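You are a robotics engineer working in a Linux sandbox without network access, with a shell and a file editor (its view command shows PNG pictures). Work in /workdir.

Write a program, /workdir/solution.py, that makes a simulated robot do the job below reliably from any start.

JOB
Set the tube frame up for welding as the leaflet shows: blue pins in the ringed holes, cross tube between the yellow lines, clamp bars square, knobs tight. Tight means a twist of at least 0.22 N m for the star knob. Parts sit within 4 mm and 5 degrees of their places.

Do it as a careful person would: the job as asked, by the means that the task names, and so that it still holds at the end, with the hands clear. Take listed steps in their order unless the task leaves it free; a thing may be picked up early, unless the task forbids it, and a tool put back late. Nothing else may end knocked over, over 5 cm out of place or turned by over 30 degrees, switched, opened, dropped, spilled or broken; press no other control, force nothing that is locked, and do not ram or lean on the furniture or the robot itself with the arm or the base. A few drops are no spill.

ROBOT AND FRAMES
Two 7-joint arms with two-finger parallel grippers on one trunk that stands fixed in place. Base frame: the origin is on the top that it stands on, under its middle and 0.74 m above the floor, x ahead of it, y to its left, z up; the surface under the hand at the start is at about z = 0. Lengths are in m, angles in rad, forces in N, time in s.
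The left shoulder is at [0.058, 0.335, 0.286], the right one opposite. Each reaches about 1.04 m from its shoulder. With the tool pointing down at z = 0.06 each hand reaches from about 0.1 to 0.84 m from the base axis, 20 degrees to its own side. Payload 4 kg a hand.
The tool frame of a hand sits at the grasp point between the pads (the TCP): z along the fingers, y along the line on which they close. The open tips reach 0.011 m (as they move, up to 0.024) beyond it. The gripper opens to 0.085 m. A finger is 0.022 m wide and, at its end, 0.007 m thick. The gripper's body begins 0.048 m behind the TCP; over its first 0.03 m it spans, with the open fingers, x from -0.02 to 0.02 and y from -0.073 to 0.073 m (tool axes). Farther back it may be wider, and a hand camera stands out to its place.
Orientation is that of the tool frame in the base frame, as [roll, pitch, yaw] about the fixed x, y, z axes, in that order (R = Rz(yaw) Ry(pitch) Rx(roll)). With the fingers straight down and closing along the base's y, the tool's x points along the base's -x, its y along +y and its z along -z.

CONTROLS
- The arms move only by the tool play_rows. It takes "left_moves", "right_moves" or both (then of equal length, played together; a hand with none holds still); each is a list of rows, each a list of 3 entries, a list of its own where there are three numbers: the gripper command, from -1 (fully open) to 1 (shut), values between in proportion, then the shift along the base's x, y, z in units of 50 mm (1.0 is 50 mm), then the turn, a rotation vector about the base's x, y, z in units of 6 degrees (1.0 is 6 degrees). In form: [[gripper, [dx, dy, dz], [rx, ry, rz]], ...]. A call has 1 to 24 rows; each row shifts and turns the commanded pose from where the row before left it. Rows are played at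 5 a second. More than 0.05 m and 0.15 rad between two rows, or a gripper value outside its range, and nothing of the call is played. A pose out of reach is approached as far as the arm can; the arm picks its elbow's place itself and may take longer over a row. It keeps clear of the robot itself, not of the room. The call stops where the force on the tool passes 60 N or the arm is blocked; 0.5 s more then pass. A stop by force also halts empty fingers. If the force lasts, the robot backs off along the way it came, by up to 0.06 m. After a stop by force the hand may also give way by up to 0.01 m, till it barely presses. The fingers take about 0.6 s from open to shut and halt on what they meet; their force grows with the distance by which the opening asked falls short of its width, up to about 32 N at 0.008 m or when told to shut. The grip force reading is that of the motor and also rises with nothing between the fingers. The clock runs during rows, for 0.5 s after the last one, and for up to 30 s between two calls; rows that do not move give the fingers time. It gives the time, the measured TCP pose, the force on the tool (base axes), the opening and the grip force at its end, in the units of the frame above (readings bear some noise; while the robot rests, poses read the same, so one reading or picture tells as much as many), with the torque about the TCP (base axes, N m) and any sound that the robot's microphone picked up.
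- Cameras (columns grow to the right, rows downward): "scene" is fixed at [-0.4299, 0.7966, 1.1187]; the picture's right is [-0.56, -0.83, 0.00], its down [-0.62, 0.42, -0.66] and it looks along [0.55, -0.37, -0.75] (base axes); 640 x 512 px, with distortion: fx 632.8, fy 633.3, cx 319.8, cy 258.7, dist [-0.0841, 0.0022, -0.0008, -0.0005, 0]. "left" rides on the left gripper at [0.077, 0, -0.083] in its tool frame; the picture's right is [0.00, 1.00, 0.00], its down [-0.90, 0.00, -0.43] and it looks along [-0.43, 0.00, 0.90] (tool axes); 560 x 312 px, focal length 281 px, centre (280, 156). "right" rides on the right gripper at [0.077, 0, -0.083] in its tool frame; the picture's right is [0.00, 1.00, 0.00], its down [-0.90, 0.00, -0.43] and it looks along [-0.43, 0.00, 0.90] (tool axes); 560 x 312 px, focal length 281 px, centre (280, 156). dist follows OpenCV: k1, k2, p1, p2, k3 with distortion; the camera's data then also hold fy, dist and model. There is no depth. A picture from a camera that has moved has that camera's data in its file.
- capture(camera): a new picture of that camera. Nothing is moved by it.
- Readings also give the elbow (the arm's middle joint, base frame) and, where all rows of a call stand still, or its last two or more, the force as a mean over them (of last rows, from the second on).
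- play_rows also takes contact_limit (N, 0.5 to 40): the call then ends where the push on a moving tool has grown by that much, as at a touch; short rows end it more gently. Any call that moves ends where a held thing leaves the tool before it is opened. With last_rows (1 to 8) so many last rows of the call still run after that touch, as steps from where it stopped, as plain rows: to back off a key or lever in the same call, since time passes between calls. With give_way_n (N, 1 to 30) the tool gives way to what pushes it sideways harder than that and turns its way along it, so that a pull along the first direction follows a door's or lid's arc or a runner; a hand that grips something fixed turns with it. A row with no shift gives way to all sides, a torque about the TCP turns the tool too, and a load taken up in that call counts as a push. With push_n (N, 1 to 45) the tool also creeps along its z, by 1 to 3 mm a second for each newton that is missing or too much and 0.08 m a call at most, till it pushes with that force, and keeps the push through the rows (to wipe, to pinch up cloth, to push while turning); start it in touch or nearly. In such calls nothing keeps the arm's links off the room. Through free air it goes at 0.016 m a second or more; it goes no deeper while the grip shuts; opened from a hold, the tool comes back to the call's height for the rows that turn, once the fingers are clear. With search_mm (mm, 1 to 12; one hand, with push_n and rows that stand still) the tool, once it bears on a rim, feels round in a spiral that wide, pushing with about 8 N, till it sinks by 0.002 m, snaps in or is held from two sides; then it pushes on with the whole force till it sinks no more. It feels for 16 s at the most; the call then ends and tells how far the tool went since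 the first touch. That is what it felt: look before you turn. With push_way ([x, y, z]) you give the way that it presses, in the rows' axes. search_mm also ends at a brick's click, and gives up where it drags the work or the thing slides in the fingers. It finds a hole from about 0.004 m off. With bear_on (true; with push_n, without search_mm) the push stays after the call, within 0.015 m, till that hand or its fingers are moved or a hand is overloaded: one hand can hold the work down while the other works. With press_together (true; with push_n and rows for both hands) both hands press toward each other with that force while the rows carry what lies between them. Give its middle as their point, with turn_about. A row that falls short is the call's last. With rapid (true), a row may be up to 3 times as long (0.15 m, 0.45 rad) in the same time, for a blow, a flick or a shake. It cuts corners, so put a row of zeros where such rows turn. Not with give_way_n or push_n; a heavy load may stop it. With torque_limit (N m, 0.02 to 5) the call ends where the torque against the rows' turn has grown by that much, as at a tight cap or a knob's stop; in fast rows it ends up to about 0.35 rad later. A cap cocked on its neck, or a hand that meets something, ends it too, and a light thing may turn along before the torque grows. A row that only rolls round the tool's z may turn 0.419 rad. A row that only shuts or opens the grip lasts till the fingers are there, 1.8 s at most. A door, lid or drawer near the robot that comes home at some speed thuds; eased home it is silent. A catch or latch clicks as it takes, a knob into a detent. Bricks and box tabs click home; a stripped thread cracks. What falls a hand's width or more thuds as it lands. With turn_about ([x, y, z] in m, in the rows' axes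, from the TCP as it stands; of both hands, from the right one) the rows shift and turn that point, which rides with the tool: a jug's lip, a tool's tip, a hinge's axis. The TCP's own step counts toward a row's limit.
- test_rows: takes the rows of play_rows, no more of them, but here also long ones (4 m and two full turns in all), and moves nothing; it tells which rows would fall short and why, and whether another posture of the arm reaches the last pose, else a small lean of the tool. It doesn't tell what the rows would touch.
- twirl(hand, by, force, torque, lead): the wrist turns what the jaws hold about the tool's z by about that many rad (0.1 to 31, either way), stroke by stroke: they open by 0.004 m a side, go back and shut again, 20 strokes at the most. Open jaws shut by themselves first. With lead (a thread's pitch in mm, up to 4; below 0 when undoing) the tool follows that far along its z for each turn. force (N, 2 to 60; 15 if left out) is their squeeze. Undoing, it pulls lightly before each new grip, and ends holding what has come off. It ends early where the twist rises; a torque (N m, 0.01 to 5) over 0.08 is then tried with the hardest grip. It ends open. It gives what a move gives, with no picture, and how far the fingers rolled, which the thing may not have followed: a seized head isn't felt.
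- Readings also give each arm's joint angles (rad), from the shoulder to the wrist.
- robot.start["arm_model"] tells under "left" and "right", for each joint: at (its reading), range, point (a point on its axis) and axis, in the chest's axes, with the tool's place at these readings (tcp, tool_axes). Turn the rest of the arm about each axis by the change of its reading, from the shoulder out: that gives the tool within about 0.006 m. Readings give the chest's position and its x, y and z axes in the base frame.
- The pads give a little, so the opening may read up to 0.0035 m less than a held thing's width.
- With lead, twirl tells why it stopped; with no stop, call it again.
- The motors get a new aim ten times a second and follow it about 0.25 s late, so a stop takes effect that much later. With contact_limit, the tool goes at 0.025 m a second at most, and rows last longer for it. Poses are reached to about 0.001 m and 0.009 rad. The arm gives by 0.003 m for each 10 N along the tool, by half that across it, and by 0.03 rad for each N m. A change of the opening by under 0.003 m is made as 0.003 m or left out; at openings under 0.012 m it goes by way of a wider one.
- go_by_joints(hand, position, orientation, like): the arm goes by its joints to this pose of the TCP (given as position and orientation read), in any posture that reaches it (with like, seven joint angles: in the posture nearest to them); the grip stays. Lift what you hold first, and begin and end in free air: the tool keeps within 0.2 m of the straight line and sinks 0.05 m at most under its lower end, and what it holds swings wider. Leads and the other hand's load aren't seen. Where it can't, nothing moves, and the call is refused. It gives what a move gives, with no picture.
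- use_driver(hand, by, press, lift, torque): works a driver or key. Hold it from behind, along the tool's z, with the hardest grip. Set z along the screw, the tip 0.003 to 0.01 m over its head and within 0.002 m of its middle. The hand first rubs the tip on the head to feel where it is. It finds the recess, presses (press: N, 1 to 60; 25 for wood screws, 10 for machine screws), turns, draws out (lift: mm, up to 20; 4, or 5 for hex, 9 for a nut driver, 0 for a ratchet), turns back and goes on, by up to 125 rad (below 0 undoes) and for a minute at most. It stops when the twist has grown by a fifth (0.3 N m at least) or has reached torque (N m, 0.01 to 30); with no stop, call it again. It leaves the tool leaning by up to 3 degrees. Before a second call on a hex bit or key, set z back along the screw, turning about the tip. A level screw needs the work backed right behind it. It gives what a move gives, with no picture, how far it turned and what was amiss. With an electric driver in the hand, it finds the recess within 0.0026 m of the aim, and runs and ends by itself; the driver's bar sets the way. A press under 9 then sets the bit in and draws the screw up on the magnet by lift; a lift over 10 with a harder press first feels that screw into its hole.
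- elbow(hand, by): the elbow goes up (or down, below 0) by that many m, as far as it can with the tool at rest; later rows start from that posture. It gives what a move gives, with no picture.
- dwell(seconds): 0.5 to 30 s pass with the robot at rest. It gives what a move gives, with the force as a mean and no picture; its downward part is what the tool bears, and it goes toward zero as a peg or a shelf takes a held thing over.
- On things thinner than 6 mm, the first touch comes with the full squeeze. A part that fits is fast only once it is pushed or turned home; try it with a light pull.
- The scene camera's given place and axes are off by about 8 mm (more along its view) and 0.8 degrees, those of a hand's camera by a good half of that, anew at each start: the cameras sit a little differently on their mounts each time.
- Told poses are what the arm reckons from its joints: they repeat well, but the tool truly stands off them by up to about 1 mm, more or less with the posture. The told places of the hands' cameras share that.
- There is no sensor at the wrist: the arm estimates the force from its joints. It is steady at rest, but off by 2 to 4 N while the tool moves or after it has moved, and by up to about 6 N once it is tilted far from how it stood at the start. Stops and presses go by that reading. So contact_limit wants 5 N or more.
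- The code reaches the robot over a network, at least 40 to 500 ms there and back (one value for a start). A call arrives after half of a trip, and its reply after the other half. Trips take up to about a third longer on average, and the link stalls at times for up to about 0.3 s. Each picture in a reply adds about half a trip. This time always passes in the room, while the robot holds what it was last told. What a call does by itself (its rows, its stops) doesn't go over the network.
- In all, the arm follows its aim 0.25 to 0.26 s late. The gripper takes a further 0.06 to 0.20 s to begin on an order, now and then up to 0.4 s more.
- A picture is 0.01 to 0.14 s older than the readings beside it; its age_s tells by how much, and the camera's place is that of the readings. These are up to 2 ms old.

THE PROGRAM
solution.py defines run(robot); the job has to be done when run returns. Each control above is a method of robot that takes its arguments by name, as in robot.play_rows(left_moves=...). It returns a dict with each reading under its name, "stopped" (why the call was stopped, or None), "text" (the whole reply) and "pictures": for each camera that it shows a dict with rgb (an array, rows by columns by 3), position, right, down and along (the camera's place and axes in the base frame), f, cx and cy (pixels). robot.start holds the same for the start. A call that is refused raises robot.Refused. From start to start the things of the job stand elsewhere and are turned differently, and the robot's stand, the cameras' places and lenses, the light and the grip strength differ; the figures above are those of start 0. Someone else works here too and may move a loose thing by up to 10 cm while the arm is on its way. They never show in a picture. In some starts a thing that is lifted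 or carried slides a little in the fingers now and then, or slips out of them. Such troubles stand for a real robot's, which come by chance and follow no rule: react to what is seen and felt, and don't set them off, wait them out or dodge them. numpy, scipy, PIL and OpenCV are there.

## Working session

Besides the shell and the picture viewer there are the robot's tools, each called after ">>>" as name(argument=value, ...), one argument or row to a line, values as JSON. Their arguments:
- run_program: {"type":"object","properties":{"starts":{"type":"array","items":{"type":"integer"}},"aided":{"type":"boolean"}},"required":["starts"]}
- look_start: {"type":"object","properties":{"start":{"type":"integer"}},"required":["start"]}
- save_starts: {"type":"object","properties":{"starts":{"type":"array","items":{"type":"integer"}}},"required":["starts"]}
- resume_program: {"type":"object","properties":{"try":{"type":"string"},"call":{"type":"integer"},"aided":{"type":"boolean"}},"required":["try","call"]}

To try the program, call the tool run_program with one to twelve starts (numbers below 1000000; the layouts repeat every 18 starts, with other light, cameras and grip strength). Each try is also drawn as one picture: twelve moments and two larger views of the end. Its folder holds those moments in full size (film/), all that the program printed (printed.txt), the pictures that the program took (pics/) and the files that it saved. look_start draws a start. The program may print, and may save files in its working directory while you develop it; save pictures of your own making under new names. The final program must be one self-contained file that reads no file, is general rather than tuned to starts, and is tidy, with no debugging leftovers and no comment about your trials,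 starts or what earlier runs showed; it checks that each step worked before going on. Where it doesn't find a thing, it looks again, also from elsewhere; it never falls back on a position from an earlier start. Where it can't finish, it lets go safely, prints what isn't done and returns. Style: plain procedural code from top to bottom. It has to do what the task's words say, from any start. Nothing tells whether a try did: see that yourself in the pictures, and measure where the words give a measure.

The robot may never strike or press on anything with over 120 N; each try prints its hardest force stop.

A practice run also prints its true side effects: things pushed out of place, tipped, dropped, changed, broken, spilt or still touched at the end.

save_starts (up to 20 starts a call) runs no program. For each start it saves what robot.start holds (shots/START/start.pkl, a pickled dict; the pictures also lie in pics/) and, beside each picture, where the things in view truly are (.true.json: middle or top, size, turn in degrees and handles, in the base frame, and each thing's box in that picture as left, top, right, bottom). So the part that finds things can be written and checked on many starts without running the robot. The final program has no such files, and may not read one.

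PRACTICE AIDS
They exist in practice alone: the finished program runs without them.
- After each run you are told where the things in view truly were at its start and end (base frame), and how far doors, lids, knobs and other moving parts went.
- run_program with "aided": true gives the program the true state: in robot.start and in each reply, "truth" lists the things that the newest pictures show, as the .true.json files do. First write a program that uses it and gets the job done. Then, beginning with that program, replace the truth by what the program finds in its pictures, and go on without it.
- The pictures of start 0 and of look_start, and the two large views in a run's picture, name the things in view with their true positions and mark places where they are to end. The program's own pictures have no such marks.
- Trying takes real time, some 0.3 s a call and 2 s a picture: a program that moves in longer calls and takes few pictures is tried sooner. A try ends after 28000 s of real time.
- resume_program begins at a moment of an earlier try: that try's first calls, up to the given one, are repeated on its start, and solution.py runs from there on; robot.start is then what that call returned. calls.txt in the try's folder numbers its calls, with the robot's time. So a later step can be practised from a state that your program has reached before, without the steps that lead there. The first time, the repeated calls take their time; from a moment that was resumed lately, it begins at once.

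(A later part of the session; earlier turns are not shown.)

```bash
cd /workdir && cat src/70_job.py; sed -n 1,60p src/10_head.py
```

```text
# ---------------------------------------------------------------- the job

def job_places():
    """The parts' places on the jig, in the leaflet's order."""
    def place(kind, uv, height, yaw=0.0, aside=(0.0, 0.0)):
        return SimpleNamespace(kind=kind, uv=uv, height=height, yaw=yaw, aside=np.append(aside, 0), part=None, tries=0)

    return ([place("pin", ring, 0.011) for ring in RINGS]
            + [place("long tube", (0, side * 0.0775), 0.01, np.pi * (side < 0), (0, -side * 0.0025)) for side in (1, -1)]
            + [place("short tube", (side * 0.1275, 0), 0.01, -side * np.pi / 2) for side in (1, -1)]
            + [place("cross tube", (0, 0), 0.01, np.pi / 2)]
            + [place("clamp bar", stud, 0.025, np.pi / 2) for stud in STUDS]
            + [place("knob", stud, 0.042) for stud in STUDS])


def target_of(place, hand):
    plate = W.plate_for[hand]
    return new_part(place.kind, on_plate(place.uv, place.height, plate), spin(plate[2] + place.yaw))


def loose(*kinds):
    return [part for part in W.parts if part.kind in kinds and not any(place.part is part for place in W.places)]


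def close_views(hand, points, count, avoid=(), along=UP):
    """Views of points from close by, each from another side."""
    views = list(avoid)
    for _ in range(count):
        view, _ = go_and_look(hand, points, 0.21, np.zeros(len(points)), views, along)
        if view is not None:
            views.append(view)
    return views[len(avoid):]


def views_of(part, count, avoid=()):
    """Close views of a part. To tell how high a long part lies, they have to differ across it."""
    return close_views(W.active, spine_of(part), count, avoid, UP if part.kind in ROUND else part.axes[:, 0])


def examine(part):
    """Work out afresh how a part lies from two close views; it is forgotten if they don't show it."""
    for hand in sorted(HANDS, key=lambda hand: hand != W.active):
        take_over(hand)
        views = views_of(part, 2)
        if len(views) == 2:
            break
    forget(part)
    first, seen = len(W.parts), measured(part, views)
    if seen.quality < 0.9 or seen.shown < 0.8:
        find_parts(views, part.kind, fallen=True)
    if seen.quality > 0.7 and all(other.quality < seen.quality for other in W.parts[first:] if other.kind == part.kind):
        W.parts[first:] = [seen]
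    for other in W.parts[first:]:
        other.sure = len(other.views) == len(views) and np.linalg.norm(other.at - part.at) < 0.04 + 0.6 * HALF[part.kind][0]
    if not any(same_part(part, other) for other in W.parts[first:]):
        W.ruled_out.append(part)
        mislaid(part)
    for view in views:
        update_map(view)


def around(point, radius):
    points = np.array([(x, y, 0) for x in np.linspace(-1, 1, 7) for y in np.linspace(-1, 1, 7) if np.hypot(x, y) < 1.1])
    return points * radius + [point[0], point[1], 0.025]


def all_found(kind):
    return sum(part.sure for part in known(kind)) == COUNT[kind]


def jig_views():
    return [registered(view) for view in scan(W.active, on_plate(HOLES, 0.02), 0.24)]


def search_jig():
    """Look for a knob that has fallen onto the jig; if it can't be made out how it lies, take it off by feel."""
    spot = odd_spot(review())
    views = [] if spot is None else [registered(view) for view in close_views(W.active, around(spot, 0.03), 3)]
    spot = odd_spot(views)
    if spot is None:
        return
    guesses = [seated(place, views) for place in W.places[-2:] if place.part is None]
    guesses += [guess for view in views[:2] for guess in round_part_at(view, views, "knob", project(view, spot), True)]
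    guesses = [guess for guess in guesses if guess.quality > 0.75 and np.linalg.norm((guess.at - spot)[:2]) < 0.03]
    if not guesses:
        return fish_out("knob", spot - 0.006 * UP, WIDE_PLAY)
    W.parts.append(max(guesses, key=quality))
    W.parts[-1].sure = True


def search(kind):
    """Look for missing parts: round where one was last, then on their side of the bench, then everywhere."""
    if kind == "knob" and kind in W.last_seen and over_plate(W.last_seen[kind], 0.07):
        search_jig()
    own = "left" if kind in TUBES else "right"
    areas = [(W.active, around(W.last_seen[kind], radius), nearest)
             for radius, nearest in ((0.11, 0.27), (0.24, 0.34)) if kind in W.last_seen]
    areas += [(own, bench_points(*SIDE[own]), 0.3)]
    areas += [(hand, bench_points(*span, -0.4, 0.42), 0.33) for hand, span in (("right", (-0.2, 0.7)), ("left", (-0.7, 0.3)))]
    W.ruled_out = []
    for hand, points, nearest in () if all_found(kind) else areas:
        views = []
        for fallen in (False, True):
            take_over(hand)
            views += scan(hand, points, nearest, views)
            for part in [part for part in loose(*COUNT) if fallen and is_gone(part, views)]:
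                mislaid(part)
                find_parts(views, part.kind, fallen)
            for _ in range(4):
                find_parts(views, kind, fallen)
                doubtful = [part for part in loose(kind) if not part.sure]
                if all_found(kind):
                    return
                if not doubtful:
                    break
                for part in doubtful:
                    examine(part)
    W.last_seen[kind] = on_plate((0, 0))


def misplacement(part, target):
    """How far a part is off: along, across and up (m), and its turn (rad)."""
    axis = 2 if part.kind in ROUND else 1
    facing = part.axes[:, axis] @ target.axes[:, axis]
    turn = np.arccos(np.clip(facing if part.kind in ROUND + MITRED else abs(facing), -1, 1))
    return np.abs(np.append((part.at - target.at) @ target.axes, turn))


def allowance(place):
    """How far off a part may be. The long tubes have to be exact for the short ones to go in between."""
    open_ends = any(other.kind == "short tube" and other.part is None for other in W.places)
    if place.kind == "long tube" and open_ends and place.tries < 5:
        return np.array([0.0007, 0.0012, 0.0025, 0.012])
    return np.array([0.003, 0.0025, 0.003, 0.04])


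def seated(place, views):
    """The part that the views show in or right by a place, with how well they show it."""
    target = target_of(place, W.active)
    return max((fitted(new_part(place.kind, target.at, spin(turn) @ target.axes), views, SEATED)
                for turn in (np.arange(5) * 0.25 if place.kind == "knob" else [0.0])), key=quality)


def check_place(place, part, views, extra=2):
    """Note whether a part is in its place, by the views and, if need be, so many extra ones from other sides."""
    target, limit = target_of(place, W.active), allowance(place)
    exact, own = limit[0] < 0.001, []
    least = 0.78 if exact or place.kind == "pin" else 0.6
    while True:
        seen = seated(place, own if exact else views + own)
        clear = seen.quality > least and seen.shown > (0.85 if exact else 0.2)
        good = clear and (misplacement(seen, target) < limit).all()
        more = [] if good or (clear and own) or len(own) == extra else views_of(target, 1, own)
        if not more:
            break
        own += map(registered, more)
    part.sure, part.quality, part.shown = good or (seen.quality > 0.78 and len(own) > 0), seen.quality, seen.shown
    if part.sure:
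        part.at, part.axes, part.views = seen.at, seen.axes, seen.views
    place.part = part if good else None


def check_placing(place, part):
    """Check a part that has just been let go. That a tube rests with an end on another one shows only from its side."""
    if place.kind in ("short tube", "cross tube"):
        check_place(place, part, [registered(look_aside(W.active, -0.07 * part.axes[:, 1]))], 0)
    else:
        check_place(place, part, [registered(look(W.active))])


def clamped(place):
    """Whether a tight knob holds the part of this place, so that it is not to be touched."""
    knobs = [other for other in W.places if other.kind == "knob" and other.part is not None]
    return any(place.kind in MITRED or np.allclose(place.uv, knob.uv) for knob in knobs)


def review(everything=False):
    """Make sure that what has been placed is still in place; returns the views of the jig."""
    views = jig_views()
    for place in [place for place in W.places if place.part is not None and (everything or not clamped(place))]:
        check_place(place, place.part, views)
    W.in_doubt = False
    return views


def nearly_placed(part, place):
    height = RIM["knob"] + 0.002 if part.kind == "knob" else 0.003
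    reach = 0.004 if part.kind in ROUND else 0.015
    return part.kind == place.kind and (misplacement(part, target_of(place, W.active)) < (reach, reach, height, 0.25)).all()


def in_some_place(part):
    return any(nearly_placed(part, place) for place in W.places)


def bring(parts, place, ways=(direct_moves, detour_moves)):
    """Move one of the parts to the place, or else to where it can better be got at."""
    move = choose_move(parts, place, ways)
    if move is None and (place.kind not in ROUND or in_some_place(parts[0])):
        for part in parts:
            part.sure = False
        raise Trouble("no way was found to move the %s" % place.kind)
    if move is None:
        mislaid(parts[0])
        corners = corners_of(parts[0])
        fish_out(place.kind, np.append((corners.min(axis=0) + corners.max(axis=0))[:2] / 2, parts[0].at[2]), 0.008)
    elif move.place is None:
        carry(move)
    else:
        part = adjust(move) if nearly_placed(move.part, place) else carry(move)
        place.tries += 1
        check_placing(place, part)


def fill(place):
    """Do the next thing toward filling a place. What has fallen onto the jig is dealt with first."""
    kind = place.kind
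    doubtful = [part for part in W.parts if not part.sure and (part.kind == kind or over_plate(part.at, 0.03))]
    strays = [part for part in loose(*COUNT) if over_plate(part.at, 0.03) and part.at[2] > 0.035 and not in_some_place(part)]
    there = [part for part in loose(kind) if nearly_placed(part, place)]
    if doubtful:
        examine(doubtful[0])
    elif not (strays or all_found(kind) or (kind in W.sought and loose(kind))):
        search(kind)
        W.sought.add(kind)
        if not loose(kind):
            raise Trouble("no %s was found" % kind)
    elif W.in_doubt:
        review()
    elif strays:
        W.in_doubt = True
        if there or strays[0].kind != kind:
            bring(strays[:1], next(other for other in W.places if other.kind == strays[0].kind), (detour_moves,))
        else:
            bring(strays[:1], place)
    elif there and kind != "knob" and (misplacement(there[0], target_of(place, W.active)) < allowance(place)).all():
        place.part = there[0]
    else:
        bring(there or [part for part in loose(kind) if not in_some_place(part)] or loose(kind), place)


def recover(hand):
    """Get a hand free after trouble: what it still holds is put back, and it is lifted clear."""
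    if W.held[hand] is not None:
        W.in_doubt |= bool(over_plate(pose_now(hand)[:3], 0.12))
        try:
            heed(hand, W.now["stopped"] if "left the tool" in (W.now["stopped"] or "") else None)
            if W.came_from is not None:
                must_shift(hand, raised(pose_now(hand), max(0.14 - pose_now(hand)[2], 0.0)))
                set_down(hand, *W.came_from)
        except Trouble:
            set_free(hand)
    if W.held[hand] is not None or W.grip[hand] > 0.9:
        set_free(hand)
    shift(hand, raised(pose_now(hand), max(0.14 - pose_now(hand)[2], 0.0)))


def attempt(step, *arguments):
    """Do a step and tell whether it went through; after trouble the hand is got free."""
    try:
        step(*arguments)
        return True
    except (Trouble, W.robot.Refused) as trouble:
        print("Trouble: %s." % trouble)
    recover(W.active)
    return False


def survey(hand):
    """Calibrate a hand's camera, and find the parts on its side of the bench."""
    take_over(hand)
    first = [] if W.plate_for else [find_plate()]
    views = calibrate(hand)
    if W.leaflet is None:
        W.leaflet = find_leaflet(views + [corrected(view) for view in first])
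    for view in views:
        update_map(view)
    views = views[:1] + scan(hand, bench_points(*SIDE[hand]))
    for kind in ("long tube",) if hand == "left" else ("pin", "clamp bar", "knob"):
        find_parts(views, kind)


def set_up():
    """Fill the places in their order, and look the jig over before each clamping step."""
    troubles, reviewed = 0, set()
    for _ in range(150):
        place = next((place for place in W.places if place.part is None), None)
        if place is None or troubles > 10 or place.tries > 12:
            return
        if place.kind in ("clamp bar", "knob") and place.kind not in reviewed:
            reviewed.add(place.kind)
            W.in_doubt = True
        if not attempt(fill, place):
            troubles += 1 if loose(place.kind) else 2
        elif place.part is not None:
            troubles = 0


def run(robot):
    begin(robot)
    if all(any(attempt(survey, hand) for _ in range(3)) for hand in ("right", "left")):
        set_up()
        attempt(review, True)
    attempt(park, W.active)
    for place in W.places:
        if place.part is None:
            print("Not done: the %s at (%.3f, %.3f) on the jig." % (place.kind, *place.uv))
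"""Set a tube frame up for welding: stop pins, tubes, cross tube, clamp bars, star knobs.

The hand cameras are first calibrated on the holes of the jig plate. Each part is then found in
their pictures, picked up, measured in the fingers, put in its place and checked there.
"""
import itertools
from types import SimpleNamespace

import cv2
import numpy as np
from scipy import ndimage
from scipy.optimize import least_squares
from scipy.spatial.transform import Rotation

# The jig, in its own frame: u along the long side, v away from the robot.
PLATE_TOP = 0.036
PLATE_HALF = (0.175, 0.125)
HOLES = np.array([(0.05 * i, 0.05 * j) for i in range(-3, 4) for j in range(-2, 3)])
RINGS = np.array([(-0.15, 0), (-0.1, 0.1), (-0.1, -0.1), (0.1, 0.1), (0.1, -0.1), (0.15, 0)])
STUDS = np.array([(-0.075, 0.0), (0.075, 0.0)])
STUD_HEIGHT = 0.046

# Half sizes of the parts (of a pin, its head). A mitred tube's long side is toward its +y.
HALF = {"pin": (0.0125, 0.0125, 0.011), "long tube": (0.1365, 0.01, 0.01),
        "short tube": (0.0865, 0.01, 0.01), "cross tube": (0.066, 0.01, 0.01),
        "clamp bar": (0.086, 0.014, 0.005), "knob": (0.0225, 0.0225, 0.012)}
COUNT = {"pin": 6, "long tube": 2, "short tube": 2, "cross tube": 1, "clamp bar": 2, "knob": 2}
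TUBES = ("long tube", "short tube", "cross tube")
MITRED = TUBES[:2]
ROUND = ("pin", "knob")
TONE = {"pin": "blue", "clamp bar": "red", "knob": "dark", **{kind: "pale" for kind in TUBES}}
KNOB_GROUND = -2.6  # the darkest tone against which a knob's outline shows
RED_BLEED = 1.0  # pixels by which a clamp bar looks larger against the dark plate
KNOB_SLANT = 0.925  # the tilt of a knob that rests on its hub and two lobes
PIN_BLOCK_TOP = 0.022
CLUTTER_TOP = 0.055

# How far a part's pose may be off in a fit: three shifts, three turns.
FLAT = (0.01, 0.01, 0, 0, 0, 0.3)
FREE = (0.01, 0.01, 0.01, 0.2, 0.2, 0.3)
SEATED = (0.01, 0.01, 0.0003, 0.002, 0.002, 0.2)
AS_GRIPPED = (0.005, 0.0005, 0.0002, 0.005, 0.005, 0.005)
SLID = (0.005, 0.0005, 0.003, 0.005, 0.08, 0.005)

# Handling: how far above its seat a part can meet a rim, and the jaws' play round a part.
RIM = {"pin": 0.016, "long tube": 0.022, "short tube": 0.022, "cross tube": 0.02, "clamp bar": 0.026, "knob": 0.016}
HOVER = 0.07
PICK_PLAY, RELEASE_PLAY, WIDE_PLAY = 0.016, 0.012, 0.03

# The knobs: pitch (mm), twist to tighten to (N m), and how far above its seat a knob meets the thread.
KNOB_PITCH, KNOB_TORQUE, KNOB_THREAD = 1.25, 0.3, 0.009

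# The robot.
HANDS = ("left", "right")
SIDE = {"left": (-0.6, -0.19), "right": (0.19, 0.6)}
CAMERA_AT = np.array([0.077, 0.0, -0.083])
CAMERA_AXES = np.array([[0, 1, 0], [-0.9025, 0, -0.4307], [-0.4307, 0, 0.9025]]).T
MAST = np.array([(-0.025, 0.0), (-0.09, 0.0)])
UPPER_ARM, FOREARM, WRIST_BACK = 0.4208, 0.3143, 0.3095
FINGERS_DOWN = np.diag([-1.0, 1.0, -1.0])
```

```bash
cd /workdir && ls -t dev | head -50; grep -l "measure_in_hand\|AS_GRIPPED" dev/*.py; cat dev/st.py
```

```text
n10.py
n9.py
n8.py
x2.py
n7.py
x1.py
resume_gen.py
sum.sh
log.py
n6.py
n5.py
m2.py
n4.py
n3.py
n2.py
n1.py
m5.py
m4.py
m3.py
m1.py
mkresume.py
st.py
g5.py
g4.py
g3.py
g2.py
g1.py
fal.py
collect.py
drop.py
k6.py
k5.py
k4.py
k3.py
p5.py
p4.py
p3.py
k2.py
k1.py
p1.py
p2.py
o1.py
off.py
t6.py
short.py
f3.py
ed.py
f2.py
f1.py
data.py
dev/log.py
from fal import *
import gzip
def state(run,n):
    r=R(); r.start=pickle.load(open('/workdir/shots/0/start.pkl','rb')); begin(r)
    d=pickle.load(gzip.open('/workdir/runs/%s/state_%d.pkl'%(run,n)))
    for k,v in d.items(): setattr(W,k,v)
def topview(c,half=0.16,size=400):
    g=np.stack(np.meshgrid(c[0]+np.linspace(half,-half,size),c[1]+np.linspace(half,-half,size),[0.0],indexing='ij'),-1)[:,:,0]
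    im=np.repeat((map_value(W.heights.astype(np.float32),g)*3000).astype(np.uint8)[...,None],3,2); im[over_plate(g),2]=110
    for z,col in ((0.005,90),(0.06,140),(0.15,220)): im[block_distances(g+z*UP,np.array(tall_obstacles()))<0,1]=col
    for p in W.parts:
        for piece in PIECES[p.kind]:
            q=corners_of(p,piece); px=((c[:2]-q[:,:2])/half/2*size+size/2)[:,::-1]
            cv2.polylines(im,[cv2.convexHull(px.astype(np.int32))],True,(255,200,0),1)
    return im
```

```bash
cd /workdir && cat src/20_cam.py src/45_view.py; sed -n 60,150p src/10_head.py
```

```text
# ---------------------------------------------------------------- cameras

def make_view(picture, hand, gap):
    told = np.array([picture["right"], picture["down"], picture["along"]], float).T
    view = SimpleNamespace(
        hand=hand, gap=gap, rgb=np.asarray(picture["rgb"]), told_at=np.array(picture["position"], float),
        told_axes=Rotation.from_matrix(told).as_matrix(), f=picture["f"],
        centre=np.array([picture["cx"], picture["cy"]], float))
    view.tool_axes = view.told_axes @ CAMERA_AXES.T
    view.tool_at = view.told_at - view.tool_axes @ CAMERA_AT
    return corrected(view)


def corrected(view):
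    """Apply the camera's calibration, and work out the tones in which the parts stand out by about 1."""
    view.fingers = finger_mask(mounted(view, W.mount[view.hand]))
    view.smooth = cv2.GaussianBlur(view.rgb.astype(np.float32), (0, 0), 0.6) / W.white[view.hand]
    red, green, blue = np.moveaxis(view.smooth, -1, 0)
    view.tones = {"blue": (blue - green) / np.sqrt(blue + green + 10) / 2.8,
                  "red": (red - 2 * green + blue) / np.sqrt(red + green + 10) / 3.8,
                  "pale": np.sqrt(np.minimum(red, 1.15 * blue) + 5) / 2.6,
                  "dark": -np.sqrt(red + green + blue + 5 * np.abs(cv2.blur(green - red, (3, 3))) + 15) / 6.5}
    view.tones["black"], view.tones["any"] = view.tones["dark"], np.sqrt(view.smooth + 10) / 3.5
    return view


def mounted(view, mount):
    """Correct the told camera place by the measured error of its mount."""
    view.at = view.told_at + view.told_axes @ mount[:3]
    view.axes = view.told_axes @ turned(mount[3:])
    return view


def project(view, points):
    local = (np.asarray(points) - view.at) @ view.axes
    return view.centre + view.f * local[..., :2] / np.maximum(local[..., 2:], 1e-3)


def back_project(view, pixels, z):
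    flat = (np.asarray(pixels, float) - view.centre) / view.f
    rays = np.concatenate([flat, np.ones_like(flat[..., :1])], axis=-1) @ view.axes.T
    return view.at + rays * (z - view.at[2]) / np.minimum(rays[..., 2:], -1e-3)


def in_picture(view, pixels, margin=2):
    rows, columns = view.rgb.shape[:2]
    return ((pixels >= margin) & (pixels <= np.array([columns, rows]) - 1 - margin)).all(axis=-1)


def finger_mask(view):
    """1 where the hand's own fingers may be in the picture."""
    mask, tip, half = np.zeros(view.rgb.shape[:2], np.uint8), tip_length(view.gap), view.gap / 2
    stations = [(tip + 0.001, half, half + 0.009, 0.0125), (tip - 0.02, half, half + 0.013, 0.0125),
                (tip - 0.039, half, half + 0.026, 0.0145), (-0.035, half + 0.002, 0.072, 0.021), (-0.05, 0.01, 0.075, 0.021)]
    for side, k in itertools.product((-1, 1), range(len(stations) - 1)):
        corners = np.array([(x * depth, side * y, z) for z, inner, outer, depth in stations[k:k + 2]
                            for x in (-1, 1) for y in (inner, outer)])
        pixels = project(view, view.tool_at + corners @ view.tool_axes.T)
        cv2.fillConvexPoly(mask, cv2.convexHull(np.round(pixels).astype(np.int32)), 1)
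    return mask.astype(np.float32)


def in_view(view, pixels):
    """Whether pixels are in the picture and not behind the fingers."""
    return in_picture(view, pixels) & (sample(view.fingers, pixels) < 0.5)


def sample(image, pixels):
    flat = np.clip(pixels, -1000, 2000).reshape(-1, 2)
    grid = np.zeros((len(flat) // 256 + 1, 256, 2), np.float32)
    grid.reshape(-1, 2)[:len(flat)] = flat
    values = cv2.remap(image, grid, None, cv2.INTER_LINEAR, borderMode=cv2.BORDER_REPLICATE)
    return values.reshape((-1,) + image.shape[2:])[:len(flat)].reshape(np.shape(pixels)[:-1] + image.shape[2:])


def steepest(image, pixels, normals, reach):
    """Where an image rises (a colour one: changes) most steeply along each normal: pixels, and how steeply."""
    steps = np.arange(-reach - 1, reach + 1.01, 0.25)
    profile = sample(image, pixels[..., None, :] + steps[:, None] * normals[..., None, :])
    slope = ndimage.gaussian_filter1d(profile, 2.0, axis=1, order=1, mode="nearest") * 4
    if image.ndim == 3:
        slope = np.linalg.norm(slope, axis=-1)
    k = slope[..., 4:-4].argmax(axis=-1)[..., None] + 4
    before, peak, after = (np.take_along_axis(slope, k + d, axis=-1)[..., 0] for d in (-1, 0, 1))
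    shift = np.clip(0.5 * (before - after) / np.minimum(before - 2 * peak + after, -1e-6), -1, 1)
    return pixels + (steps[k[..., 0]] + 0.25 * shift)[..., None] * normals, peak


def fit_circle(view, image, centre, radius, reach):
    """Centre, radius and scatter (pixels) of a level circle at whose rim the image rises outward."""
    ring = circle(1.0, count=32)
    pixels = project(view, centre + radius * ring)
    if not in_picture(view, pixels).all():
        return None
    along = np.roll(pixels, -1, axis=0) - np.roll(pixels, 1, axis=0)
    normals = along[:, ::-1] * [1, -1] / np.linalg.norm(along, axis=1, keepdims=True)
    normals *= np.sign(np.sum(normals * (pixels - pixels.mean(axis=0))))
    found, slope = steepest(image, pixels, normals, reach)
    rim = back_project(view, found, centre[2]) - centre
    pixel_size = radius / np.linalg.norm(pixels - pixels.mean(axis=0), axis=1).mean()
    design = np.column_stack([2 * rim[:, :2], np.ones(len(rim))])
    weight = np.ones(len(rim))
    for _ in range(5):
        x, y, c = np.linalg.lstsq(design * weight[:, None], (rim ** 2).sum(axis=1) * weight, rcond=None)[0]
        size = np.sqrt(max(c + x * x + y * y, 1e-9))
        miss = (np.linalg.norm(rim - [x, y, 0], axis=1) - size) / pixel_size
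        weight = 1 / np.sqrt(1 + (miss / 0.4) ** 4)
    return centre + [x, y, 0], size, np.quantile(np.abs(miss), 0.8), np.quantile(slope, 0.2)


# ---------------------------------------------------------------- the plate

def yellowness(view):
    red, green, blue = np.moveaxis(view.smooth, -1, 0)
    return np.minimum(red, 1.15 * green) - blue


def ring_candidates(view):
    """Places of yellow rings with a dark middle."""
    yellow = yellowness(view)
    mask = (yellow > 0.3 * view.smooth.max(axis=-1)) & (yellow > 25)
    contours, nesting = cv2.findContours(mask.astype(np.uint8), cv2.RETR_CCOMP, cv2.CHAIN_APPROX_NONE)
    places = []
    for k, contour in enumerate(contours):
        if nesting[0, k, 2] >= 0 and len(contour) > 15:
            rim = back_project(view, contour[:, 0], PLATE_TOP)
            radii = np.linalg.norm(rim - rim.mean(axis=0), axis=1)
            if 0.012 < radii.mean() < 0.020 and radii.std() < 0.0025:
                places.append(rim.mean(axis=0)[:2])
    return np.array(places).reshape(-1, 2)


def plate_from_rings(places):
    """The plate's (x, y, yaw) that explains most rings; None with fewer than four."""
    best, most = None, 3.0
    for a, b in itertools.combinations(places, 2):
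        for p, q in itertools.permutations(RINGS, 2):
            if abs(np.linalg.norm(b - a) - np.linalg.norm(q - p)) > 0.012:
                continue
            yaw = bearing(b - a) - bearing(q - p)
            middle = (a + b) / 2 - spin(yaw)[:2, :2] @ (p + q) / 2
            rings = on_plate(RINGS, plate=(*middle, yaw))[:, :2]
            miss = np.linalg.norm(rings[:, None] - places, axis=2).min(axis=1)
            score = np.sum(1 - 0.2 * miss[miss < 0.012] / 0.012)
            if score > most:
                facing = heading(yaw + np.pi / 2)[:2] @ middle > 0
                best, most = np.array([*middle, wrap(yaw if facing else yaw + np.pi)]), score
    return best


def plate_marks(view, plate, reach):
    """Jig coordinates and pixels of the rings and holes that show clearly."""
    grey, yellow = view.smooth.mean(axis=-1), -yellowness(view)
    marks, pixels = [], []
    for hole in HOLES:
        ringed = np.abs(RINGS - hole).sum(axis=1).min() < 1e-6
        image, radius, steep = (yellow, 0.016, 6.0) if ringed else (grey, 0.0077, 2.0)
        fit = fit_circle(view, image, on_plate(hole, plate=plate), radius, reach)
        fit = fit and fit_circle(view, image, fit[0], radius, 2)
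        if fit and abs(fit[1] - radius) < 0.0013 and fit[2] < 0.4 and fit[3] > steep:
            marks.append(hole)
            pixels.append(project(view, fit[0]))
    return np.array(marks).reshape(-1, 2), np.array(pixels).reshape(-1, 2)


def registered(view):
    """Trim the camera's place in a view of the jig by the holes that show in it."""
    marks, pixels = plate_marks(view, W.plate, 3)
    if len(marks) < 6:
        return view

    def misses(trim):
        return np.append((project(mounted(view, W.mount[view.hand] + trim), on_plate(marks)) - pixels).ravel() / 0.2,
                         trim / np.repeat([0.001, 0.002], 3))

    return mounted(view, W.mount[view.hand] + least_squares(misses, np.zeros(6), loss="soft_l1", x_scale=0.001).x)

# ---------------------------------------------------------------- choosing where to look from

def sight(poses, points, nearest):
    """How well each point shows from each pose: 0 if out of the picture, 1 from close above."""
    axes = axes_of(poses)
    rays = points - (poses[:, :3] + axes @ CAMERA_AT)[:, None]
    local = rays @ (axes @ CAMERA_AXES)
    distance = np.linalg.norm(rays, axis=-1)
    shown = ((np.abs(local[..., 0]) < 0.88 * local[..., 2]) & (local[..., 1] > -0.48 * local[..., 2])
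             & (local[..., 1] < 0.1 * local[..., 2]))
    return shown * np.maximum(-rays[..., 2] / distance, 0) ** 2 * np.minimum(1, nearest / distance)


def unhidden(cameras, points):
    """Whether no tall obstacle stands between each camera and each point."""
    shares = np.linspace(0.03, 0.85, 12)[:, None]
    along = points[None, :, None] + shares * (cameras[:, None, None] - points[None, :, None])
    return block_distances(along, tall_obstacles()).min(axis=-1) > 0.006


def go_and_look(hand, points, nearest, had, avoid=(), along=UP):
    """Look from the pose that adds most to how well the points have been seen (had).

    Returns the view and how well it shows each point. The camera keeps away from the views to avoid;
    a step in the direction along doesn't count for that.
    """
    aims = points[np.argsort(had, kind="stable")[:max(1, np.sum(had < 0.3))]]
    aims = np.vstack([aims[::len(aims) // 24 + 1], aims.mean(axis=0)])
    angles = np.array([(0, 0, 0, yaw, lean, 0) for yaw in np.arange(16) * np.pi / 8 for lean in (-0.45, -0.2, 0.1, 0.4)])
    axes = axes_of(angles)
    poses = np.vstack([angles + np.pad(aim - axes @ (CAMERA_AT + distance * np.array([-0.28, 0, 0.96])), ((0, 0), (0, 3)))
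                       for aim in aims for distance in nearest * np.array([0.85, 1.1, 1.45])])
    poses = poses[(ease(hand, poses) > 0.1) & (poses[:, 2] < 0.38)]
    if not len(poses):
        return None, None
    shown, now = sight(poses, points, nearest), pose_now(hand)
    cameras = poses[:, :3] + axes_of(poses) @ CAMERA_AT
    worth = (1 - 0.03 * np.abs(twist_of(hand, poses) - twist_of(hand, now))
             - 0.15 * np.linalg.norm(poses[:, :3] - now[:3], axis=1) - 0.1 * np.abs(poses[:, 4]))
    for view in avoid:
        apart = np.linalg.norm(np.cross((cameras - view.at) * [1, 1, 0], along), axis=1)
        worth *= np.minimum(1, 0.1 + apart / (0.5 * nearest))
    best = np.argsort(-np.maximum(shown - had, 0).sum(axis=1) * worth)[:400]
    best = best[clearance(balls_at(poses[best], hand_balls(opening(hand))), obstacles()) > 0.03][:120]
    if not len(best):
        return None, None
    shown = shown[best] * unhidden(cameras[best], points)
    gain = np.maximum(shown - had, 0).sum(axis=1) * worth[best]
    for k in np.argsort(-gain)[:min(12, np.sum(gain > 0.02 * len(points)))]:
        try:
            travel(hand, poses[best[k]])
        except OutOfReach:
            continue
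        return look(hand), shown[k]
    return None, None


def look_aside(hand, by):
    """Look from a step away, or as far the other way; with no room for that, from where the hand is."""
    for side in (1, -1):
        way = line(pose_now(hand), moved(pose_now(hand), side * by), 0.02)
        room = clearance(balls_at(way, laden(opening(hand), W.held[hand])), obstacles())
        if ease(hand, way).min() > 0.03 and room.min() > 0.004 and can_follow(hand, way):
            must_shift(hand, way[-1])
            break
    return look(hand)


def scan(hand, points, nearest=0.36, avoid=()):
    """Views, one after the other, till the points that this hand can see have all been seen."""
    points = points[block_distances(points, tall_obstacles()) > 0.01]
    had, views = np.zeros(len(points)), []
    while len(views) < 9 and np.sum(had < 0.3) > 0.02 * len(points):
        view, shown = go_and_look(hand, points, nearest, had, avoid)
        if view is None:
            break
        had = np.maximum(had, np.where(shown > 0.3, 1.0, shown))
        views.append(view)
    return views


def bench_points(u_from, u_to, v_from=-0.22, v_to=0.33):
    points = on_plate([(u, v) for u in np.arange(u_from, u_to + 0.01, 0.045) for v in np.arange(v_from, v_to, 0.045)])
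    return points * [1, 1, 0] + 0.02 * UP
FINGERS_DOWN = np.diag([-1.0, 1.0, -1.0])
UP = np.array([0.0, 0.0, 1.0])

# The map of the bench top.
CELL = 0.004
MAP_CORNER = np.array([-0.5, -0.9])
MAP_POINTS = np.stack(np.meshgrid(np.arange(440) * CELL + MAP_CORNER[0], np.arange(520) * CELL + MAP_CORNER[1],
                                  [0.0]), axis=-1)[:, :, 0]

# What is known of the robot and the bench as the job goes on.
W = SimpleNamespace()


class Trouble(Exception):
    """A step did not go as planned."""


class OutOfReach(Trouble):
    """The arm has no way to a pose."""


# ---------------------------------------------------------------- geometry

def wrap(angle):
    return (angle + np.pi) % (2 * np.pi) - np.pi


def unit(vectors):
    return vectors / np.maximum(np.linalg.norm(vectors, axis=-1, keepdims=True), 1e-12)


def heading(angle):
    return np.array([np.cos(angle), np.sin(angle), 0.0])


def bearing(vector):
    return np.arctan2(vector[1], vector[0])


def spin(angle):
    c, s = np.cos(angle), np.sin(angle)
    return np.array([[c, -s, 0], [s, c, 0], [0, 0, 1.0]])


def turned(vector):
    return Rotation.from_rotvec(vector).as_matrix()


def axes_of(poses):
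    """Tool axes of poses (x, y, z, yaw, lean, roll).

    With no lean or roll the fingers point down and the camera is behind them as seen along yaw.
    """
    return Rotation.from_euler("xyz", np.asarray(poses)[..., [5, 4, 3]] * [1, -1, 1]).as_matrix() @ FINGERS_DOWN


def pose_of(at, axes):
    angles = Rotation.from_matrix(axes @ FINGERS_DOWN).as_euler("xyz")
    return np.concatenate([at, angles[..., ::-1] * [1, -1, 1]], axis=-1)


def moved(pose, by):
    return pose + np.concatenate([by, np.zeros(3)])


def raised(pose, by):
    return moved(pose, by * UP)


def circle(radius, z=0.0, count=24):
    angles = np.arange(count) * 2 * np.pi / count
    return np.stack([radius * np.cos(angles), radius * np.sin(angles), np.full(count, z)], axis=1)


def on_plate(uv, height=0.0, plate=None):
    """Base-frame points for jig coordinates."""
    x, y, yaw = W.plate if plate is None else plate
    return np.array([x, y, PLATE_TOP + height]) + np.asarray(uv, float)[..., :2] @ spin(yaw)[:, :2].T


def to_plate(points):
    return (np.asarray(points)[..., :2] - W.plate[:2]) @ spin(W.plate[2])[:2, :2]


def over_plate(points, margin=0.0):
    return (np.abs(to_plate(points)) < np.add(PLATE_HALF, margin)).all(axis=-1)
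```

```bash
cd /workdir && cat dev/fal.py dev/data.py | head -60; sed -n 1,60p src/60_grip.py; grep -n "def look(" -A8 src/*.py; nproc
```

```text
import sys; sys.path.insert(0,'/workdir'); sys.path.insert(0,'/workdir/dev')
import pickle,glob,time
from lib import *
import lib
np.set_printoptions(precision=4,suppress=True,linewidth=170)
KIND={'stop pin':'pin','long mitred tube':'long tube','short mitred tube':'short tube','cross tube':'cross tube','clamp bar':'clamp bar','star knob':'knob'}
class R: pass
def load(run):
    r=R(); r.start=pickle.load(open('/workdir/shots/0/start.pkl','rb')); begin(r)
    d=pickle.load(open(run+'/fallen.pkl','rb'))
    for k in ('plate','plate_for','mount','white','leaflet','heights'): setattr(W,k,d[k])
    W.active='right'
    return d
def view(j):
    j=dict(j); j['rgb']=cv2.imdecode(j['png'],1); return make_view(j,j['hand'],j['gap'])
RUNS=sorted(f[:-11] for f in glob.glob('/workdir/runs/*/fallen.pkl'))
def crop(v,at,parts=(),half=0.035,size=130):
    im=v.rgb[...,::-1].copy(); c=project(v,np.array(at)); h=half*v.f/np.linalg.norm(at-v.at); s=size/2/h
    M=np.array([[s,0,size/2-s*c[0]],[0,s,size/2-s*c[1]]]); im=cv2.warpAffine(im,M,(size,size),flags=cv2.INTER_CUBIC)
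    for p in parts:
        _,px,_,_,sh=outline(p,v,[])
        for q,k in zip(px@M[:,:2].T+M[:,2],sh): cv2.circle(im,tuple(np.round(q).astype(int)),0,(0,255,255) if k else (255,0,255),-1)
    return im
def sheet(ims,cols,name='a'):
    while len(ims)%cols: ims.append(ims[0]*0)
    cv2.imwrite('/workdir/view/%s.png'%name,np.vstack([np.hstack(ims[k:k+cols]) for k in range(0,len(ims),cols)]))
def text(im,s): cv2.putText(im,s,(2,11),0,0.38,(255,255,255),1); return im
import sys; sys.path.insert(0,'/workdir')
from lib import *
import lib,pickle,glob,time
exec(open('/workdir/dev/common.py').read())
class R: pass
def fat(d):
    v=SimpleNamespace(**d)
    pic={'right':v.told_axes[:,0],'down':v.told_axes[:,1],'along':v.told_axes[:,2],'position':v.told_at,'rgb':v.rgb,'f':v.f,'cx':v.centre[0],'cy':v.centre[1]}
    return make_view(pic,v.hand,v.gap)
def load(run):
    d=pickle.load(open(f'/workdir/runs/{run}/survey.pkl','rb'))
    r=R(); r.start=pickle.load(open('/workdir/shots/0/start.pkl','rb')); begin(r)
    W.leaflet=d['leaflet']; out={}
    for h in HANDS:
        W.plate_for[h],W.mount[h],n,m,vs=d[h]; vs=[fat(v) for v in vs]; W.plate=W.plate_for[h]; W.white[h]=plate_colour(vs[:7]); vs=[corrected(v) for v in vs]; out[h]=(vs[:n],vs[n:m],vs[m:])
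    W.plate=W.plate_for['right']
    th={(t['name'],tuple(t['centre'])):t for t in d['truth'] if t['name'] in KIND}
    return out,[truth_part(t) for t in th.values()]
def truth_part(t):
    k=KIND[t['name']]; yaw=np.radians(t['yaw']+(90 if k=='clamp bar' else 180 if k in TUBES else 0))
    return new_part(k,np.array(t['centre'])+(0.008*UP if k=='pin' else 0),spin(yaw))
def sheet(ims,name='a',cols=3):
    ims=[np.ascontiguousarray(i) for i in ims]
    while len(ims)%cols: ims.append(ims[0]*0)
    cv2.imwrite(f'/workdir/view/{name}.png',np.vstack([np.hstack(ims[k:k+cols]) for k in range(0,len(ims),cols)])[...,::-1])
RUNS=[r.split('/')[-2] for r in sorted(glob.glob('/workdir/runs/01*/survey.pkl'))]

def draw(v,parts,scale=1):
    im=cv2.resize(v.rgb,None,fx=scale,fy=scale,interpolation=cv2.INTER_CUBIC)
    for p in parts:
        pts,px,n,tone,shown=outline(p,v,hiders(p,v))
        for q,s in zip(px,shown):
            if s: cv2.circle(im,tuple(np.round(((q+.5)*scale-.5)*16).astype(int)),12,(255,255,0) if p.quality>.8 else (255,0,255),-1,cv2.LINE_AA,4)


# ---------------------------------------------------------------- choosing how to hold a part

def grips_for(kind):
    """The ways to hold a part: the tool's place and axes in the part's frame, the width held, and a cost."""
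    faces = [(0, 0)] + {"pin": [(0, np.pi)], "knob": [(0, np.pi)], "cross tube": []}.get(kind, [(np.pi / 2, 0), (-np.pi / 2, 0)])
    yaws = {"pin": (0,), "knob": (np.pi / 2, -np.pi / 2, 0, np.pi)}.get(kind, (0, np.pi))
    leans = (0, 0.2, 0.4, 0.55) + ((0.8, 1.02, 1.15, 1.37, 1.56) if kind in ROUND else () if kind in TUBES else (0.1, 0.3))
    offsets = {"long tube": (0, 0.025, 0.05, 0.08), "short tube": (0, 0.03, 0.042), "cross tube": (0, 0.02, 0.05),
               "clamp bar": (0, 0.025, 0.037, 0.05, 0.061, 0.072)}.get(kind, (0,))
    above = {"pin": (0.004, 0.007), "knob": (0.007, 0.004), "clamp bar": (0.002,)}.get(kind, (0.004,))
    grips = []
    for face, yaw, lean, offset, rise in itertools.product(faces, yaws, both_ways(leans), both_ways(offsets), above):
        frame, axes = turned([*face, 0]), axes_of([0, 0, 0, yaw, lean, 0])
        _, width, height = np.abs(HALF[kind] @ frame)
        if face[0]:
            rise = 0.011
        tips = rise - height + 0.011 * abs(np.sin(lean))
        ahead = (rise / 2 - tips) * abs(np.tan(lean))
        if kind in ROUND:
            ahead = max(ahead, 0.009 - rise * (kind == "pin") - 0.011 * np.cos(lean))
        if kind == "knob":
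            three_lobes = abs(np.sin(yaw)) > 0.5
            width, offset = 0.0213, frame[0, 0] * (0.0014 if three_lobes else 0.0045)
            if (three_lobes and abs(lean) > (0.3 if face[1] else 0.5)) or (face[1] and rise > 0.005):
                continue
            if not three_lobes and abs(lean) > 0.3:
                ahead = max(ahead, 0.009 * np.cos(lean))
        at = [offset, 0, tips] + ahead * np.sign(lean) * heading(yaw) - tip_length(2 * width) * axes[:, 2]
        near_end = HALF[kind][0] - offset * np.cos(yaw + np.pi)
        camera = at + axes @ [0.082, 0, -0.088]
        if kind in ROUND or camera[2] > 0.055 or abs(camera[0]) > HALF[kind][0] + 0.04:
            cost = (0.8 * min(abs(lean), 1.15) ** 2 + 6 * abs(offset) + 2 * (abs(offset) > 0.06) + 0.1 * (rise != above[0])
                    + 0.3 * (kind == "knob") * abs(np.cos(yaw)) + 0.3 * (kind == "short tube" and near_end > 0.075))
            grips.append((frame @ at, frame @ axes, round(2 * width, 4), cost))
    for side, offset in itertools.product((-1, 1), (0, -0.005, 0.005)) if kind == "pin" else ():
        end_to_end = turned([side * np.pi / 2, 0, 0]) @ FINGERS_DOWN
        grips.append(([offset, 0, -0.008] + end_to_end[:, 2] * (0.005 - tip_length(0.038)), end_to_end, 0.038, 2.0))
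    return SimpleNamespace(**dict(zip(("at", "axes", "width", "cost"), map(np.array, zip(*grips)))))


def both_ways(values):
    return sorted({side * value for value in values for side in (-1, 1)})


def alike_turns(kind, setting_down):
    """The turns about its own z that make no difference to a part."""
    count = {"pin": 16, "knob": 16 if setting_down else 5, "long tube": 1, "short tube": 1}.get(kind, 2)
    return np.array([spin(2 * np.pi * k / count) for k in range(count)])


def hold_costs(hand, part, lying, setting_down, play):
    """For each grip and alike turn: the tool's pose on a part, and what it costs (inf where it can't be had).

    lying is the known part that is meant, and so no obstacle; play is how much wider the jaws stand.
    """
    grips, frames = W.grips[part.kind], part.axes @ alike_turns(part.kind, setting_down)
    at, axes = part.at + np.einsum("sij,gj->gsi", frames, grips.at), frames @ grips.axes[:, None]
    poses, costs = np.zeros(at.shape[:2] + (6,)), np.full(at.shape[:2], np.inf)
src/30_arm.py:80:def look(hand):
src/30_arm.py-81-    return make_view(W.robot.capture(camera=hand)["pictures"][hand], hand, opening(hand))
src/30_arm.py-82-
2
```

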